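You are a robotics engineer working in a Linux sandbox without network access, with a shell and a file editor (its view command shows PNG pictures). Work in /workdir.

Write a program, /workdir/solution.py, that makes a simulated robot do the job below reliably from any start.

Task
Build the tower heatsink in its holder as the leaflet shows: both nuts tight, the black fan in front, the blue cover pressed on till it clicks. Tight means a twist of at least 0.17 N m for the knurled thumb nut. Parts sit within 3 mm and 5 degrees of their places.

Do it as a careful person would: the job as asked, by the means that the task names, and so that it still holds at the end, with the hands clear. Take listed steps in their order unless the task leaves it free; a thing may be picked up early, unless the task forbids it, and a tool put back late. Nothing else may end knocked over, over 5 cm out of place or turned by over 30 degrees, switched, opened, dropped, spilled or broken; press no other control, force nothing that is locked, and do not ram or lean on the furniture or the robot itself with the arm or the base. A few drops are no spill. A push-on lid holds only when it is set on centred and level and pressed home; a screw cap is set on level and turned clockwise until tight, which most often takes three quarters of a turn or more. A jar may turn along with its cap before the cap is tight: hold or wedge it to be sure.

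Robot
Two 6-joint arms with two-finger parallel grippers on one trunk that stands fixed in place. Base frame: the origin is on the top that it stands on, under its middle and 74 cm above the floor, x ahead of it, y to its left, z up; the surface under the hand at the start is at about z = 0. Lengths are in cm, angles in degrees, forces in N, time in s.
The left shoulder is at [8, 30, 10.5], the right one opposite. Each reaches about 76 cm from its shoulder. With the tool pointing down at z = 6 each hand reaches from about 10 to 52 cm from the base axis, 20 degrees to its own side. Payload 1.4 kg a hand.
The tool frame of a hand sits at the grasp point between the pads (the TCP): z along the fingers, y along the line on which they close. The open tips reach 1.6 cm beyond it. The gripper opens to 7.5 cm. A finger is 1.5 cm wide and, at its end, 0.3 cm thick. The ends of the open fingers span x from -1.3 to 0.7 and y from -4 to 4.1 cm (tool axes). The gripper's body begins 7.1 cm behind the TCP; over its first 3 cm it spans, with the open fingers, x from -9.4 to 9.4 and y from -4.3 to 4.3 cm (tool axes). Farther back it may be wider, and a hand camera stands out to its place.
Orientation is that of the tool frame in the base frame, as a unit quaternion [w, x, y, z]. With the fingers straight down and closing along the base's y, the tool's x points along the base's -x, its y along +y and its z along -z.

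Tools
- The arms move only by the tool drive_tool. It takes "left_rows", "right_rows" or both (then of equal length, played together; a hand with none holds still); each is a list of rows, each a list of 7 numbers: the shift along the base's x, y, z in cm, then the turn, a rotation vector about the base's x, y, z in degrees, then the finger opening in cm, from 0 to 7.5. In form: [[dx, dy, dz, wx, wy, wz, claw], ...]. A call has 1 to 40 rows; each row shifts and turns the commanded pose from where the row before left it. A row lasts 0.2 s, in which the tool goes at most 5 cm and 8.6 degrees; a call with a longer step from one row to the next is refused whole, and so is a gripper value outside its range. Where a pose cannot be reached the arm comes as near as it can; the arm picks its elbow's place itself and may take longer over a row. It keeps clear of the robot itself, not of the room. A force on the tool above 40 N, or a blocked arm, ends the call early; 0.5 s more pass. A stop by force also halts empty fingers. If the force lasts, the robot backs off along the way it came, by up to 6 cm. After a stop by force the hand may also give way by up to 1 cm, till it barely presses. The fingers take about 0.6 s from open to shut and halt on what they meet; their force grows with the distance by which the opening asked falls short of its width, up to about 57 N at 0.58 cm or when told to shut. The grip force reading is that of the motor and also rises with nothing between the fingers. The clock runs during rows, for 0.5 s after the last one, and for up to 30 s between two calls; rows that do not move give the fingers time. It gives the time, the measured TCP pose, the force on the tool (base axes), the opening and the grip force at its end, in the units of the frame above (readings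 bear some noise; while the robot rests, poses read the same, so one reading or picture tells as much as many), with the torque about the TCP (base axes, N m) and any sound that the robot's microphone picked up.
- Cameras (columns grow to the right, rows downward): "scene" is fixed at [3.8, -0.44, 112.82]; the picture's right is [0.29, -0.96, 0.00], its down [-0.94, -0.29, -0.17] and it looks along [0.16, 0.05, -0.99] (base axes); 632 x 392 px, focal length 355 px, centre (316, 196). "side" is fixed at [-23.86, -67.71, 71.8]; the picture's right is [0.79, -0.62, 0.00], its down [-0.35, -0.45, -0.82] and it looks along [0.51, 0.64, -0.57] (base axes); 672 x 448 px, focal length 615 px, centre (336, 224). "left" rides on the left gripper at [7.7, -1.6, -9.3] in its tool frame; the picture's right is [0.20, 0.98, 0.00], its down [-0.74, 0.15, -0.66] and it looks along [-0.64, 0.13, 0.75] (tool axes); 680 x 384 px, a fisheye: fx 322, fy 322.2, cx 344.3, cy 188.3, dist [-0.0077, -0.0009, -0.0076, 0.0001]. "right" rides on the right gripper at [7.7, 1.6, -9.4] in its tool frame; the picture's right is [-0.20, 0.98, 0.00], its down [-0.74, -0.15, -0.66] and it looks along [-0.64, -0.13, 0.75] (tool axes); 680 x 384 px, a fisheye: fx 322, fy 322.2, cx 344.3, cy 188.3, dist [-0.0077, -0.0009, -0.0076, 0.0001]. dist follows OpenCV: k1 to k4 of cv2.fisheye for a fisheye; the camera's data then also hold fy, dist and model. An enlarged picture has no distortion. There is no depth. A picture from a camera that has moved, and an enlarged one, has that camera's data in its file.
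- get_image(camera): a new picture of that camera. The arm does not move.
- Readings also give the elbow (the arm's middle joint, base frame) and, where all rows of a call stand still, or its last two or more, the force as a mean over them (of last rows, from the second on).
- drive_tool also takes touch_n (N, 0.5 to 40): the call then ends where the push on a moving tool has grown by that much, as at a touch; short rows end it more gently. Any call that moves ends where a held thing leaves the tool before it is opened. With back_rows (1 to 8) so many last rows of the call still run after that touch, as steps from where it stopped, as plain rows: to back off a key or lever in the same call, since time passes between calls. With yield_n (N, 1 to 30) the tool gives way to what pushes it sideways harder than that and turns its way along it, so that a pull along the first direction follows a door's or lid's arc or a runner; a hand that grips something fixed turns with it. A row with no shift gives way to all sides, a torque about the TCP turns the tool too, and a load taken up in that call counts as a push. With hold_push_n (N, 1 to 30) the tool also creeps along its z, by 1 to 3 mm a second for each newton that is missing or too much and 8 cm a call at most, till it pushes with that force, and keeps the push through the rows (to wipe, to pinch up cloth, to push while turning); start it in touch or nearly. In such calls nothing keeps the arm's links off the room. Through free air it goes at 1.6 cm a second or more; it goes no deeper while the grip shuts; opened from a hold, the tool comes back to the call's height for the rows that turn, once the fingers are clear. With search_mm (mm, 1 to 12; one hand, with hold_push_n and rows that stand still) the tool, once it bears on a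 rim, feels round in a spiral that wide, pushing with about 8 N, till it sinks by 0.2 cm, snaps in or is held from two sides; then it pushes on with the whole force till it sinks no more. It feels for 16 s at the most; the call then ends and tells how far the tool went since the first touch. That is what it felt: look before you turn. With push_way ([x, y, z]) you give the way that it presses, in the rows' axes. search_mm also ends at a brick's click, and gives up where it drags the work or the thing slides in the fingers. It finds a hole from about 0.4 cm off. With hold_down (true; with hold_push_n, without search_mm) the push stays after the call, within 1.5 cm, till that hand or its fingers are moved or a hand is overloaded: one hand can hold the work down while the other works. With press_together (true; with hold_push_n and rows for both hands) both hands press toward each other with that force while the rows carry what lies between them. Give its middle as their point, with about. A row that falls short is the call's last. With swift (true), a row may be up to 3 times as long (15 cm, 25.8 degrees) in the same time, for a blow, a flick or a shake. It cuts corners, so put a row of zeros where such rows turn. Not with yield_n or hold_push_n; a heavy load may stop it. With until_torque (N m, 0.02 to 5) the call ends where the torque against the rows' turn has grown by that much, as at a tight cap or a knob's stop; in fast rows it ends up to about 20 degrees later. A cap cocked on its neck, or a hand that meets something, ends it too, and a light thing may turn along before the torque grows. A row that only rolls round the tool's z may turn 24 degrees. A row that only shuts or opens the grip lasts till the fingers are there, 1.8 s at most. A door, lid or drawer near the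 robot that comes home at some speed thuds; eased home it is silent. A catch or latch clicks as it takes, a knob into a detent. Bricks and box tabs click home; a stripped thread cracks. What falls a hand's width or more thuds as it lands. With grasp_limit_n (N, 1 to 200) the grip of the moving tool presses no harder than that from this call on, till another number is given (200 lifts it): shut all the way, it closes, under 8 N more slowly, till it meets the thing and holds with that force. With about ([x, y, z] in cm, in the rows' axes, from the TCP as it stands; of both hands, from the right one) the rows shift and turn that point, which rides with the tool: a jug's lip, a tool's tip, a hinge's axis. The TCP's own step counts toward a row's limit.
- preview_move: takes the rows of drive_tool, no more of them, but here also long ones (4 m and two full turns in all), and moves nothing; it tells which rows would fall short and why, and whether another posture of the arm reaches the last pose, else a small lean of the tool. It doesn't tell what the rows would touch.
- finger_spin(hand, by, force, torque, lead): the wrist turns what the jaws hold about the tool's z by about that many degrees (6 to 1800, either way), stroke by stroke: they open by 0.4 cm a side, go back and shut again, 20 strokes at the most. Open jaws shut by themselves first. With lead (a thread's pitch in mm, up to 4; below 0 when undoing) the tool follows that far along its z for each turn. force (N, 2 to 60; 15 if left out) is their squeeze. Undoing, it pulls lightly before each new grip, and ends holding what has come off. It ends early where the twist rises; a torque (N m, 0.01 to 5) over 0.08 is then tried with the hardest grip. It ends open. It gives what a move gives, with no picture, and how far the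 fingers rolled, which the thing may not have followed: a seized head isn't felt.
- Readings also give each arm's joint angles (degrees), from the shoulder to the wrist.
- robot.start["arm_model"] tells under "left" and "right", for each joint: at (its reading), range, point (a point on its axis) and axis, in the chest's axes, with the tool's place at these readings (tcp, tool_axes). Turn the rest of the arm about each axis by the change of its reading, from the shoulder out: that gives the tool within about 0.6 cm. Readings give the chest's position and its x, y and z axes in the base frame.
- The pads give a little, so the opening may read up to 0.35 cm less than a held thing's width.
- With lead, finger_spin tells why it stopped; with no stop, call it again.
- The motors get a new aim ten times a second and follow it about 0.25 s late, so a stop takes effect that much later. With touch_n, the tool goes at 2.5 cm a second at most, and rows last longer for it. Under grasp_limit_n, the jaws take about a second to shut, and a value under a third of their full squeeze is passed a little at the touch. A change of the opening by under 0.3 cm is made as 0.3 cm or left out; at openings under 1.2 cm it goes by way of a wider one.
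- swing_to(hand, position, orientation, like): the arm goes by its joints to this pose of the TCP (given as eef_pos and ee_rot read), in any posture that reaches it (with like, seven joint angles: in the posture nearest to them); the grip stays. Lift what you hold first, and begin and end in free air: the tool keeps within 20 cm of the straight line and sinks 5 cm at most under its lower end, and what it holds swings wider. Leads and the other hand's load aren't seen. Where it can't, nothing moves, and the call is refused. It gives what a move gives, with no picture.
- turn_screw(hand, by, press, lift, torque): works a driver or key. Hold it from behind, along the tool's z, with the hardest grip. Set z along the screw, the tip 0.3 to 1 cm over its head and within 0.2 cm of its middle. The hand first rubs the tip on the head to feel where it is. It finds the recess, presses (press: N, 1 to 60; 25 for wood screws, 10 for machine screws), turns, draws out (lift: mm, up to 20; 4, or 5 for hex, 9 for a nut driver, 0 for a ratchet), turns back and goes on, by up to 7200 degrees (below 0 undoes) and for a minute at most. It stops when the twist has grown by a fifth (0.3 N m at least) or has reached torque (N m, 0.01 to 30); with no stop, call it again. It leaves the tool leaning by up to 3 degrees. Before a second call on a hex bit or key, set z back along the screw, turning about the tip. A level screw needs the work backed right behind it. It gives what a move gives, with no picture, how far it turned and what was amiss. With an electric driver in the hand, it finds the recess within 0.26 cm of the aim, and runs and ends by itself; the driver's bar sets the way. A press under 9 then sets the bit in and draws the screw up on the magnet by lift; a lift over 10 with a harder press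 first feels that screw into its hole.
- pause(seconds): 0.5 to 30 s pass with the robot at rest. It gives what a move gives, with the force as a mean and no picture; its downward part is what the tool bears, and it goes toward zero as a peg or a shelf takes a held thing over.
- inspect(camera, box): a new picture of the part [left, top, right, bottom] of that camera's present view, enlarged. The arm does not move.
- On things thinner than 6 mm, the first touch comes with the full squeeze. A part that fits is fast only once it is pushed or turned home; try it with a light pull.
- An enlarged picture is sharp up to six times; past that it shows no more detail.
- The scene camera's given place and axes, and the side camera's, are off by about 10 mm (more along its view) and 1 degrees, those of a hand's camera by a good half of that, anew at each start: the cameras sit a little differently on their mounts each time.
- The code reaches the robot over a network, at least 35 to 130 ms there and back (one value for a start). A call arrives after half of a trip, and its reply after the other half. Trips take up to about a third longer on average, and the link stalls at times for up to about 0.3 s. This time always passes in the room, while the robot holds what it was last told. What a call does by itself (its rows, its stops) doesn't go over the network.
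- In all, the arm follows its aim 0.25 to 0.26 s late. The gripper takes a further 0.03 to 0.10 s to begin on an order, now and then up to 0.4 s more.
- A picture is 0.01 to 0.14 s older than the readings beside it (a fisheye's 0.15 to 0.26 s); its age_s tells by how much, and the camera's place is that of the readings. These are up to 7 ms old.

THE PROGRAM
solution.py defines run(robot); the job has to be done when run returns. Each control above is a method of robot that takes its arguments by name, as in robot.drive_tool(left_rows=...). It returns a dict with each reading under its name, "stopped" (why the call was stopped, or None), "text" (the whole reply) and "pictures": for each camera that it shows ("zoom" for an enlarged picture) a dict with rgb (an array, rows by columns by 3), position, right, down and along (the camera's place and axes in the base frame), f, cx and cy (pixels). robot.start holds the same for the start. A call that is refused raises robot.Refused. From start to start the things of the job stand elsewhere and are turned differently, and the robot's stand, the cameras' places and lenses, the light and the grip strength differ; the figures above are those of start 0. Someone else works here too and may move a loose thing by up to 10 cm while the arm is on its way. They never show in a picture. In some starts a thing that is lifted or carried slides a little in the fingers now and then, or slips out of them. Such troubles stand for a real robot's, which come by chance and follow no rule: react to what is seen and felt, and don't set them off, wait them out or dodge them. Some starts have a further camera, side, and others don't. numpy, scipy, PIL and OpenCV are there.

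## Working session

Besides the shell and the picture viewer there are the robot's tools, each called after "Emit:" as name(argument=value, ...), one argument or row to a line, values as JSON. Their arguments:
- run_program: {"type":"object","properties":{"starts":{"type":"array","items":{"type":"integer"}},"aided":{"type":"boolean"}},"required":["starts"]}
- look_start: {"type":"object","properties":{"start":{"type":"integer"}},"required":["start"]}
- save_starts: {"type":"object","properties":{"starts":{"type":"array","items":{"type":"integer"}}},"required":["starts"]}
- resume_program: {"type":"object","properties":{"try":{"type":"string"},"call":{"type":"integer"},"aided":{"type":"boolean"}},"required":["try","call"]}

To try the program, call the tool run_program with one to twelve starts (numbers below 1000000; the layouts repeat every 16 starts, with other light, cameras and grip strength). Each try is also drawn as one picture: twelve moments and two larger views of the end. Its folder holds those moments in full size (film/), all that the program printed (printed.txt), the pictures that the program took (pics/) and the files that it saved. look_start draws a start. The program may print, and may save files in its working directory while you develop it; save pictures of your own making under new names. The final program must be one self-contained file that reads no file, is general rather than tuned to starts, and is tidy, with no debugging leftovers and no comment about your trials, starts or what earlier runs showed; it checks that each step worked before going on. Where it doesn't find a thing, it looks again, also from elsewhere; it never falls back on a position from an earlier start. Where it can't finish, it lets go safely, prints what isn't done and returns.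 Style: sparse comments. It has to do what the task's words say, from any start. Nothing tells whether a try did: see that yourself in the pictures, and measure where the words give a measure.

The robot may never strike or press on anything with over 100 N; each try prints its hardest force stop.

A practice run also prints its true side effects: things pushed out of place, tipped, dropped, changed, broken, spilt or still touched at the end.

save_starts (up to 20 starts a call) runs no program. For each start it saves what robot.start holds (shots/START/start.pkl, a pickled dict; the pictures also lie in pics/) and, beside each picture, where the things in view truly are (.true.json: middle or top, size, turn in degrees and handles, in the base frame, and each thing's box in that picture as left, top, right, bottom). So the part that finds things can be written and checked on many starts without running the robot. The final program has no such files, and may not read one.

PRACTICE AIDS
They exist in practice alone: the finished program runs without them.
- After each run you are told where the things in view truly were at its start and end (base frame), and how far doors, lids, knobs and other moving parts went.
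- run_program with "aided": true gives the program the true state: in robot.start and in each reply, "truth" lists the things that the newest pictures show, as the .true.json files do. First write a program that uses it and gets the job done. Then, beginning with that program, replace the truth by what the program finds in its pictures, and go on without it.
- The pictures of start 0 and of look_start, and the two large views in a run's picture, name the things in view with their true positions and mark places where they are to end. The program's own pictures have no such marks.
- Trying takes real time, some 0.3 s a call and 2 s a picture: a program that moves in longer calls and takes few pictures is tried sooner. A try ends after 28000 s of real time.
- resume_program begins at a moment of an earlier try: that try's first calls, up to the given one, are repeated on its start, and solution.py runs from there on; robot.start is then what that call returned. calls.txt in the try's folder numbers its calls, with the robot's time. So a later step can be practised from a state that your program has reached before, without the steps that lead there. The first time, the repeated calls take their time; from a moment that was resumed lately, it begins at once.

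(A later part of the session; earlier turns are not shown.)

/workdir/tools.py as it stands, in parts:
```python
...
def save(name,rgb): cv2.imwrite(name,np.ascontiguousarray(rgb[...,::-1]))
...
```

View /workdir/v/a.png

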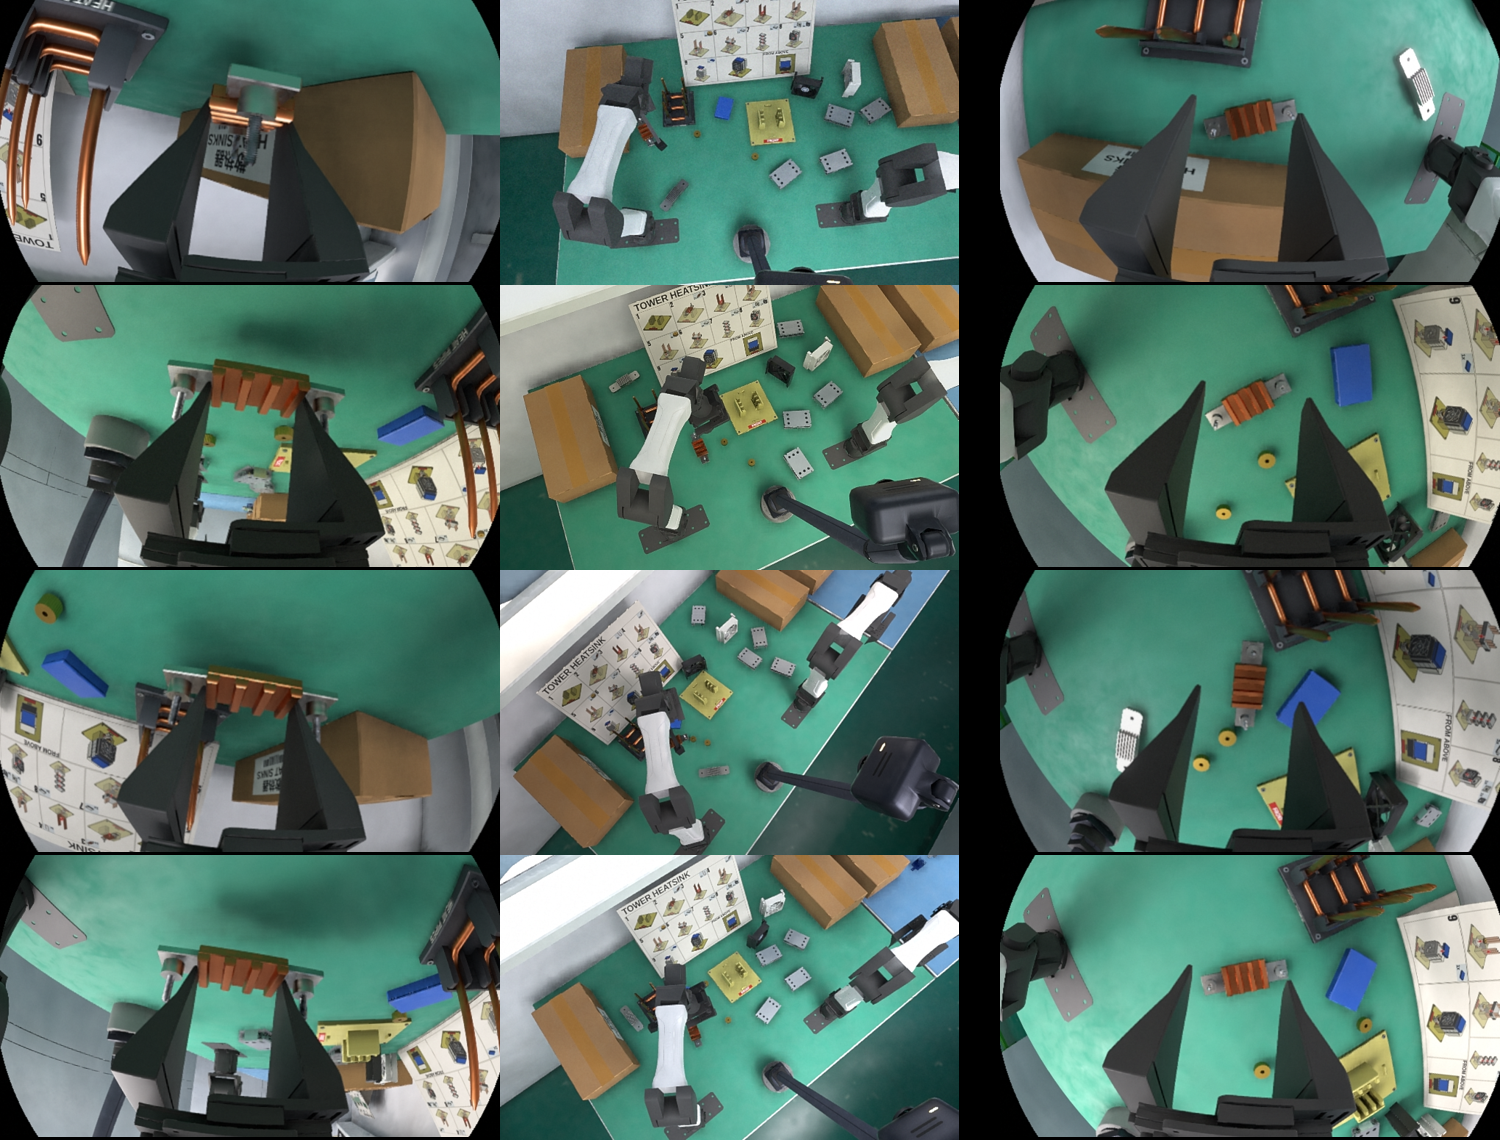

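Emit:
run_program(
  starts=[90,91,92,93,94,95],
)

```text
start 90: the program ran to its end; ended at 1837 s after 870 calls; force stops 0; side effects: none; picture: runs/076_start90/film.png
truly, at the start (base frame, cm): copper base block middle [22.4, -11.0, 1.6], turned -38.0 degrees; looped heat pipe middle [40.6, 18.5, 7.0], turned -90.0 degrees; looped heat pipe middle [44.4, 18.5, 7.0], turned -90.0 degrees; looped heat pipe middle [48.4, 18.5, 7.0], turned -90.0 degrees; clamp bar middle [13.3, 0.4, 0.9], turned -178.0 degrees; fin pack middle [20.4, -24.6, 1.0], turned 170.0 degrees; fin pack middle [23.8, -35.3, 1.0], turned -1.0 degrees; fin pack middle [55.1, -37.8, 1.0], turned 106.0 degrees; fin pack middle [36.2, -43.7, 1.0], turned -71.0 degrees; slide-on fan middle [42.8, -25.7, 4.2], turned 176.0 degrees; slide-on fan middle [46.6, -37.7, 4.2], turned -108.0 degrees; knurled thumb nut middle [20.4, -0.1, 0.7], turned -86.0 degrees; knurled thumb nut middle [40.6, 2.3, 0.7], turned 70.0 degrees; top cover middle [48.3, -1.9, 0.7], turned -78.0 degrees; carton middle [48.0, 43.5, 4.5], turned 0.0 degrees; tower heatsink leaflet middle [62.6, -9.0, 13.3], turned -90.0 degrees
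truly, at the end (base frame, cm): copper base block middle [37.0, -10.5, 2.4], turned -91.0 degrees; looped heat pipe middle [38.5, -10.5, 7.6], turned -90.0 degrees; looped heat pipe middle [37.0, -10.5, 7.6], turned -90.0 degrees; looped heat pipe middle [35.5, -10.5, 7.6], turned -90.0 degrees; clamp bar middle [37.0, -10.5, 3.1], turned 90.0 degrees; fin pack middle [37.0, -10.5, 5.8], turned -90.0 degrees; fin pack middle [37.0, -10.5, 7.8], turned -90.0 degrees; fin pack middle [37.0, -10.5, 9.8], turned -90.0 degrees; fin pack middle [37.0, -10.5, 11.8], turned 90.0 degrees; slide-on fan middle [33.6, -10.5, 8.9], turned -90.0 degrees; slide-on fan middle [40.3, -10.5, 8.9], turned 90.0 degrees; knurled thumb nut middle [32.8, -10.5, 3.7], turned 45.0 degrees; top cover middle [37.0, -10.5, 13.5], turned -90.0 degrees; carton middle [48.0, -59.5, 4.5], turned 0.0 degrees; carton middle [48.0, 43.5, 4.5], turned 0.0 degrees
The nut took a twist of 0.35 N m.
The nut took a twist of 0.28 N m.
Setback: the pack slipped out of the fingers.
Setback: the pack slipped out of the fingers.
The heatsink is built.

start 91: the program ran to its end; ended at 1599 s after 770 calls; force stops 0; side effects: none; picture: runs/076_start91/film.png
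truly, at the start (base frame, cm): copper base block middle [26.8, 19.5, 1.6], turned -121.0 degrees; looped heat pipe middle [40.6, 18.5, 7.0], turned -90.0 degrees; looped heat pipe middle [44.4, 18.5, 7.0], turned -90.0 degrees; looped heat pipe middle [48.4, 18.5, 7.0], turned -90.0 degrees; clamp bar middle [58.4, 25.6, 0.9], turned 130.0 degrees; fin pack middle [16.9, -27.7, 1.0], turned 17.0 degrees; fin pack middle [20.5, -6.6, 1.0], turned 42.0 degrees; fin pack middle [29.0, -24.7, 1.0], turned 92.0 degrees; fin pack middle [30.6, -39.0, 1.0], turned -97.0 degrees; slide-on fan middle [43.7, -24.0, 4.2], turned -88.0 degrees; slide-on fan middle [51.8, -36.5, 4.2], turned 3.0 degrees; knurled thumb nut middle [17.6, 1.2, 0.7], turned -97.0 degrees; knurled thumb nut middle [29.6, 3.2, 0.7], turned 108.0 degrees; top cover middle [42.1, 4.1, 0.7], turned -116.0 degrees; carton middle [48.0, 43.5, 4.5], turned 0.0 degrees; tower heatsink leaflet middle [61.2, -6.0, 13.3], turned -92.0 degrees
truly, at the end (base frame, cm): copper base block middle [37.0, -10.5, 2.4], turned 89.0 degrees; looped heat pipe middle [38.5, -10.5, 7.6], turned -90.0 degrees; looped heat pipe middle [37.0, -10.5, 7.6], turned -90.0 degrees; looped heat pipe middle [35.5, -10.5, 7.6], turned -90.0 degrees; clamp bar middle [37.0, -10.5, 3.1], turned -91.0 degrees; fin pack middle [37.0, -10.5, 9.8], turned 90.0 degrees; fin pack middle [37.0, -10.5, 7.8], turned 90.0 degrees; fin pack middle [37.0, -10.5, 5.8], turned 90.0 degrees; fin pack middle [37.0, -10.5, 11.8], turned 90.0 degrees; slide-on fan middle [33.6, -10.4, 8.9], turned -90.0 degrees; slide-on fan middle [40.3, -10.5, 8.9], turned 90.0 degrees; knurled thumb nut middle [41.2, -10.5, 3.7], turned -101.0 degrees; knurled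 thumb nut middle [32.8, -10.4, 3.7], turned 90.0 degrees; top cover middle [37.0, -10.5, 13.5], turned -90.0 degrees; carton middle [48.0, -59.5, 4.5], turned 0.0 degrees; carton middle [48.0, 43.5, 4.5], turned 0.0 degrees
The nut took a twist of 0.32 N m.
The nut took a twist of 0.28 N m.
The heatsink is built.

start 92: the program ran to its end; ended at 1467 s after 716 calls; force stops 0; side effects: none; picture: runs/076_start92/film.png
truly, at the start (base frame, cm): copper base block middle [22.4, -8.2, 1.6], turned -16.0 degrees; looped heat pipe middle [40.6, 18.5, 7.0], turned -90.0 degrees; looped heat pipe middle [44.4, 18.5, 7.0], turned -90.0 degrees; looped heat pipe middle [48.4, 18.5, 7.0], turned -90.0 degrees; clamp bar middle [23.4, 13.6, 0.9], turned -64.0 degrees; fin pack middle [20.1, -21.6, 1.0], turned 2.0 degrees; fin pack middle [26.3, -41.6, 1.0], turned 58.0 degrees; fin pack middle [34.5, -24.6, 1.0], turned 163.0 degrees; fin pack middle [37.5, -35.2, 1.0], turned 45.0 degrees; slide-on fan middle [46.4, -23.9, 4.2], turned -92.0 degrees; slide-on fan middle [49.1, -43.9, 4.2], turned -70.0 degrees; knurled thumb nut middle [33.8, 9.8, 0.7], turned -94.0 degrees; knurled thumb nut middle [29.6, 2.9, 0.7], turned -101.0 degrees; top cover middle [43.8, 2.5, 0.7], turned -105.0 degrees; carton middle [48.0, 43.5, 4.5], turned 0.0 degrees; tower heatsink leaflet middle [60.7, -10.0, 13.3], turned -89.0 degrees
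truly, at the end (base frame, cm): copper base block middle [37.0, -10.5, 2.4], turned -91.0 degrees; looped heat pipe middle [38.5, -10.5, 7.6], turned -90.0 degrees; looped heat pipe middle [37.0, -10.5, 7.6], turned -90.0 degrees; looped heat pipe middle [35.5, -10.5, 7.6], turned -90.0 degrees; clamp bar middle [37.1, -10.5, 3.1], turned -91.0 degrees; fin pack middle [37.0, -10.5, 7.8], turned 90.0 degrees; fin pack middle [37.0, -10.5, 11.8], turned 90.0 degrees; fin pack middle [37.0, -10.5, 5.8], turned -90.0 degrees; fin pack middle [37.0, -10.5, 9.8], turned 90.0 degrees; slide-on fan middle [33.7, -10.5, 8.9], turned -90.0 degrees; slide-on fan middle [40.3, -10.5, 8.9], turned 90.0 degrees; knurled thumb nut middle [41.2, -10.6, 3.7], turned 120.0 degrees; knurled thumb nut middle [32.8, -10.4, 3.7], turned -122.0 degrees; top cover middle [37.0, -10.5, 13.5], turned -90.0 degrees; carton middle [48.0, -59.5, 4.5], turned 0.0 degrees; carton middle [48.0, 43.5, 4.5], turned 0.0 degrees
The nut took a twist of 0.32 N m.
The nut took a twist of 0.28 N m.
The heatsink is built.

start 93: the program ran to its end; ended at 1930 s after 886 calls; force stops 0; side effects: none; picture: runs/076_start93/film.png
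truly, at the start (base frame, cm): copper base block middle [13.0, 6.9, 1.6], turned 51.0 degrees; looped heat pipe middle [40.6, 18.5, 7.0], turned -90.0 degrees; looped heat pipe middle [44.4, 18.5, 7.0], turned -90.0 degrees; looped heat pipe middle [48.4, 18.5, 7.0], turned -90.0 degrees; clamp bar middle [19.8, 26.7, 0.9], turned -16.0 degrees; fin pack middle [38.7, -36.6, 1.0], turned 166.0 degrees; fin pack middle [19.7, -14.0, 1.0], turned 95.0 degrees; fin pack middle [31.8, -23.5, 1.0], turned -38.0 degrees; fin pack middle [20.2, -31.5, 1.0], turned -119.0 degrees; slide-on fan middle [45.9, -26.0, 4.2], turned -105.0 degrees; slide-on fan middle [52.5, -41.8, 4.2], turned 122.0 degrees; knurled thumb nut middle [16.1, -0.6, 0.7], turned -104.0 degrees; knurled thumb nut middle [28.8, 5.8, 0.7], turned -100.0 degrees; top cover middle [41.7, 2.5, 0.7], turned -97.0 degrees; carton middle [48.0, 43.5, 4.5], turned 0.0 degrees; tower heatsink leaflet middle [62.0, -11.7, 13.3], turned -90.0 degrees
truly, at the end (base frame, cm): copper base block middle [37.0, -10.5, 2.4], turned 89.0 degrees; looped heat pipe middle [38.5, -10.5, 7.6], turned -90.0 degrees; looped heat pipe middle [37.0, -10.5, 7.6], turned -90.0 degrees; looped heat pipe middle [35.5, -10.5, 7.6], turned -90.0 degrees; clamp bar middle [37.1, -10.4, 3.1], turned 89.0 degrees; fin pack middle [37.0, -10.5, 9.8], turned -90.0 degrees; fin pack middle [37.0, -10.5, 7.8], turned 90.0 degrees; fin pack middle [37.0, -10.5, 5.8], turned 90.0 degrees; fin pack middle [37.0, -10.5, 11.8], turned -90.0 degrees; slide-on fan middle [33.7, -10.5, 8.9], turned -90.0 degrees; slide-on fan middle [40.3, -10.5, 8.9], turned 90.0 degrees; knurled thumb nut middle [41.2, -10.6, 3.7], turned -114.0 degrees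; knurled thumb nut middle [32.8, -10.4, 3.7], turned -124.0 degrees; top cover middle [37.0, -10.5, 13.5], turned -90.0 degrees; carton middle [48.0, 43.5, 4.5], turned 0.0 degrees
The nut took a twist of 0.29 N m.
The nut took a twist of 0.32 N m.
Setback: the white fan slipped out of the fingers.
Setback: the white fan slipped out of the fingers.
The heatsink is built.

start 94: the program ran to its end; ended at 2501 s after 975 calls; force stops 0; side effects: none; picture: runs/076_start94/film.png
truly, at the start (base frame, cm): copper base block middle [10.6, 10.9, 1.6], turned 82.0 degrees; looped heat pipe middle [35.6, 23.5, 7.0], turned -90.0 degrees; looped heat pipe middle [39.4, 23.5, 7.0], turned -90.0 degrees; looped heat pipe middle [43.4, 23.5, 7.0], turned -90.0 degrees; clamp bar middle [22.7, 29.9, 0.9], turned 95.0 degrees; fin pack middle [12.2, -2.3, 1.0], turned 16.0 degrees; fin pack middle [26.5, -38.0, 1.0], turned -55.0 degrees; fin pack middle [23.2, -22.2, 1.0], turned 150.0 degrees; fin pack middle [48.1, -31.7, 1.0], turned -26.0 degrees; slide-on fan middle [33.9, -23.3, 4.2], turned -112.0 degrees; slide-on fan middle [35.9, -35.9, 4.2], turned -81.0 degrees; knurled thumb nut middle [32.3, 13.4, 0.7], turned -128.0 degrees; knurled thumb nut middle [19.9, 11.1, 0.7], turned -101.0 degrees; top cover middle [39.6, 11.5, 0.7], turned -100.0 degrees; carton middle [43.0, 48.5, 4.5], turned 0.0 degrees; carton middle [43.0, -54.5, 4.5], turned 0.0 degrees
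truly, at the end (base frame, cm): copper base block middle [32.0, -5.5, 2.4], turned 89.0 degrees; looped heat pipe middle [33.5, -5.5, 7.6], turned -90.0 degrees; looped heat pipe middle [32.0, -5.5, 7.6], turned -90.0 degrees; looped heat pipe middle [30.5, -5.5, 7.6], turned -90.0 degrees; clamp bar middle [32.0, -5.5, 3.1], turned 89.0 degrees; fin pack middle [32.0, -5.6, 7.8], turned 90.0 degrees; fin pack middle [32.0, -5.6, 11.8], turned 90.0 degrees; fin pack middle [32.0, -5.6, 5.8], turned -90.0 degrees; fin pack middle [32.0, -5.6, 9.8], turned 90.0 degrees; slide-on fan middle [28.7, -5.6, 8.9], turned -90.0 degrees; slide-on fan middle [35.3, -5.6, 8.9], turned 90.0 degrees; knurled thumb nut middle [27.8, -5.4, 3.7], turned 79.0 degrees; knurled thumb nut middle [36.2, -5.6, 3.7], turned -65.0 degrees; top cover middle [32.0, -5.5, 13.5], turned -90.0 degrees; carton middle [43.0, 48.5, 4.5], turned 0.0 degrees; carton middle [43.0, -54.5, 4.5], turned 0.0 degrees
Setback: the base slipped out of the fingers.
Setback: the bar slipped out of the fingers.
The nut took a twist of 0.30 N m.
The nut took a twist of 0.29 N m.
The heatsink is built.

start 95: the program ran to its end; ended at 1480 s after 723 calls; force stops 0; side effects: none; picture: runs/076_start95/film.png
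truly, at the start (base frame, cm): copper base block middle [38.3, 28.8, 1.6], turned -60.0 degrees; looped heat pipe middle [40.6, 18.5, 7.0], turned -90.0 degrees; looped heat pipe middle [44.4, 18.5, 7.0], turned -90.0 degrees; looped heat pipe middle [48.4, 18.5, 7.0], turned -90.0 degrees; clamp bar middle [16.1, 20.9, 0.9], turned -132.0 degrees; fin pack middle [36.6, -32.7, 1.0], turned -115.0 degrees; fin pack middle [19.2, -12.7, 1.0], turned 123.0 degrees; fin pack middle [37.2, -44.4, 1.0], turned -62.0 degrees; fin pack middle [21.6, -28.4, 1.0], turned -75.0 degrees; slide-on fan middle [46.8, -23.1, 4.2], turned -109.0 degrees; slide-on fan middle [47.9, -37.9, 4.2], turned -10.0 degrees; knurled thumb nut middle [34.9, 13.0, 0.7], turned -118.0 degrees; knurled thumb nut middle [25.6, -4.3, 0.7], turned -18.0 degrees; top cover middle [43.1, 3.7, 0.7], turned -18.0 degrees; carton middle [48.0, 43.5, 4.5], turned 0.0 degrees; carton middle [48.0, -59.5, 4.5], turned 0.0 degrees
truly, at the end (base frame, cm): copper base block middle [37.0, -10.5, 2.4], turned 89.0 degrees; looped heat pipe middle [38.5, -10.5, 7.6], turned -90.0 degrees; looped heat pipe middle [37.0, -10.5, 7.6], turned -90.0 degrees; looped heat pipe middle [35.5, -10.5, 7.6], turned -90.0 degrees; clamp bar middle [37.0, -10.5, 3.1], turned 89.0 degrees; fin pack middle [37.0, -10.5, 7.8], turned -90.0 degrees; fin pack middle [37.0, -10.5, 5.8], turned 90.0 degrees; fin pack middle [37.1, -10.5, 11.8], turned 90.0 degrees; fin pack middle [37.0, -10.5, 9.8], turned 90.0 degrees; slide-on fan middle [33.7, -10.4, 8.9], turned -90.0 degrees; slide-on fan middle [40.4, -10.5, 8.9], turned 90.0 degrees; knurled thumb nut middle [41.2, -10.6, 3.7], turned -113.0 degrees; knurled thumb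 nut middle [32.8, -10.4, 3.7], turned -40.0 degrees; top cover middle [37.0, -10.5, 13.5], turned 90.0 degrees
The nut took a twist of 0.31 N m.
The nut took a twist of 0.29 N m.
The heatsink is built.
```

```bash
cd /workdir; python3 - <<'E'
from PIL import Image, ImageDraw
import glob, numpy as np, cv2, re
ds=sorted(glob.glob('runs/076_*'))
W=Image.new('RGB',(6*250,2*250))
for i,d in enumerate(ds):
    f=sorted(glob.glob(d+'/film/*.png'))[-1]; im=Image.open(f).convert('RGB'); a=np.asarray(im).astype(int)
    m=((a[...,2]-a[...,0]>60)&(a[...,2]-a[...,1]>45)).astype(np.float32); m[:, int(a.shape[1]*.8):]=0; m[:,:int(a.shape[1]*.25)]=0; m[int(a.shape[0]*.7):]=0
    y,x=np.unravel_index(cv2.blur(m,(15,15)).argmax(),m.shape)
    c=im.crop((x-50,y-40,x+50,y+60)).resize((250,250),Image.LANCZOS); ImageDraw.Draw(c).text((3,3),d[-7:],fill='red'); W.paste(c,(i*250,0))
    p=sorted(glob.glob(d+'/pics/*.png')); n=[int(x.split('/')[-1].split('_')[0]) for x in p]; o=np.argsort(n); p=[p[k] for k in o]; n=np.array(n)[o]
    ks=np.flatnonzero(np.diff(n)>60); print(d,n[ks+1])
    W.paste(Image.open(p[ks[-1]+2]).convert('RGB').resize((250,250)),(i*250,250))
W.save('v/b.png')
E
cmp solution.py runs/076_start95/solution.py && cmp solution.py runs/074_start78/solution.py && echo same; cat runs/07[456]_*/printed.txt | sed 's/of 0\.[0-9]* /of X /' | sort | uniq -c; grep -l slipped runs/07[456]_*/printed.txt | wc -l; grep -ho "0\.[0-9]*" runs/07[456]_*/printed.txt | sort | sed -n '1p;$p'
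```

```text
runs/076_start90 [401 555]
runs/076_start91 [390 535]
runs/076_start92 [398 511]
runs/076_start93 [392 553]
runs/076_start94 [630 772]
runs/076_start95 [399 569]
same
      2 Setback: the bar slipped out of the fingers.
      5 Setback: the base slipped out of the fingers.
      1 Setback: the black fan slipped out of the fingers.
      7 Setback: the pack slipped out of the fingers.
      1 Setback: the right arm met something on its way.
      4 Setback: the white fan slipped out of the fingers.
     18 The heatsink is built.
     36 The nut took a twist of X N m.
10
0.28
0.40
```

View /workdir/v/b.png

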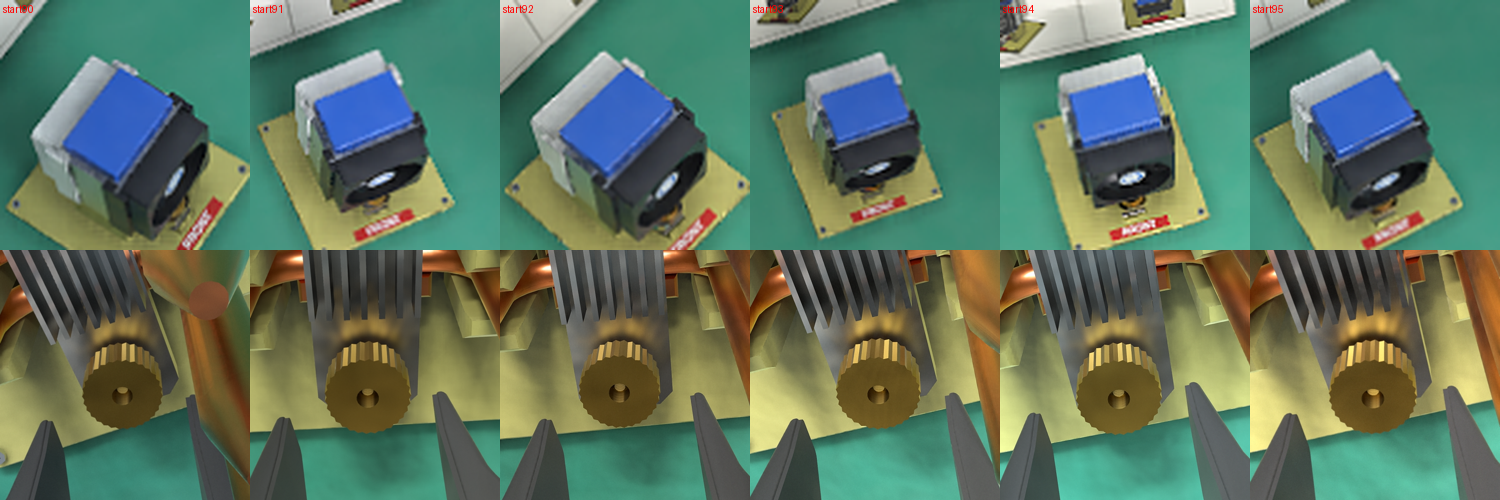

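View /workdir/runs/076_start94/film.png

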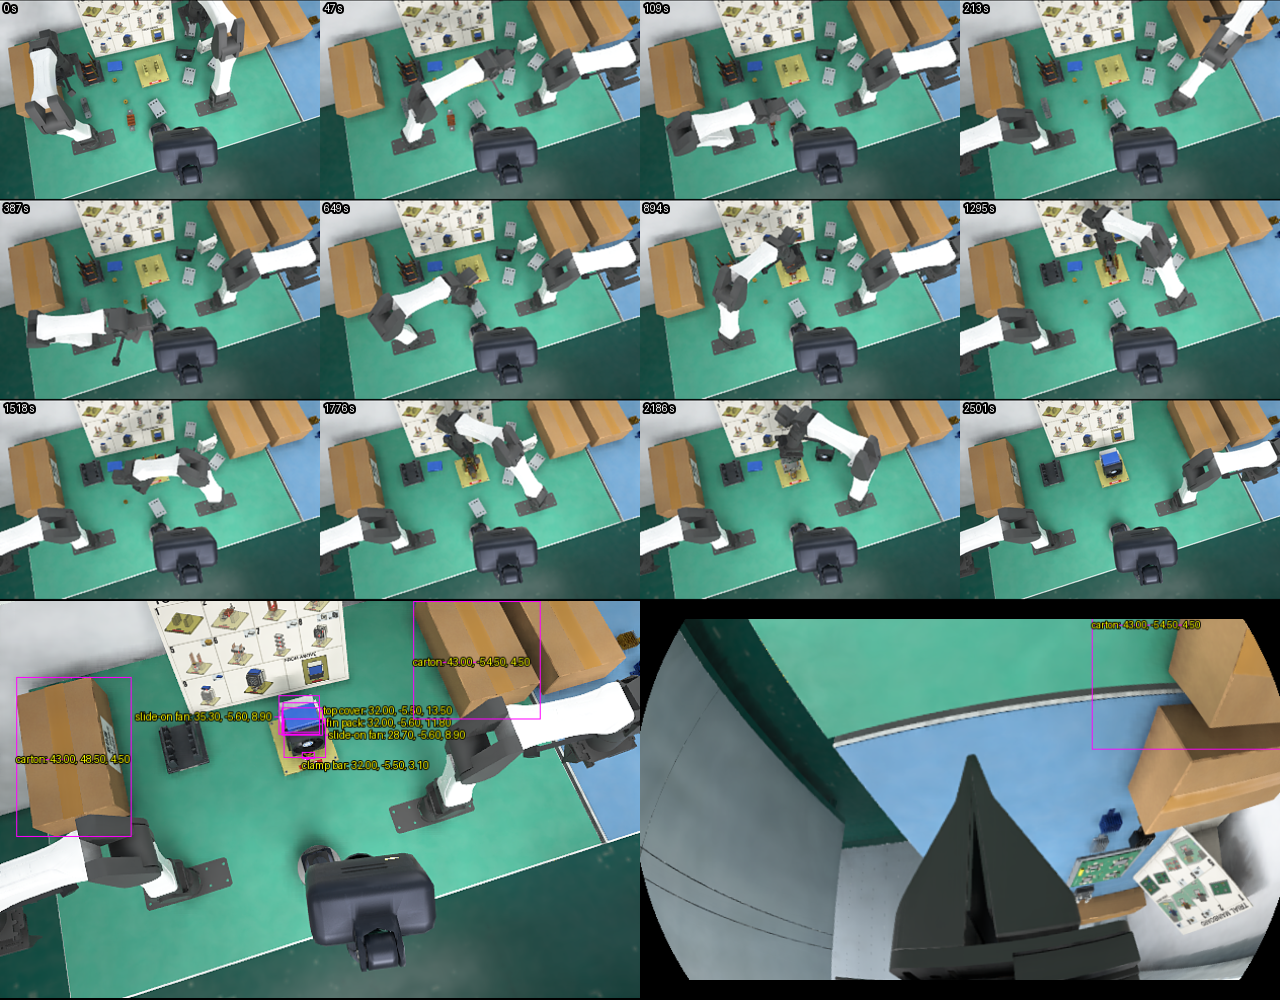

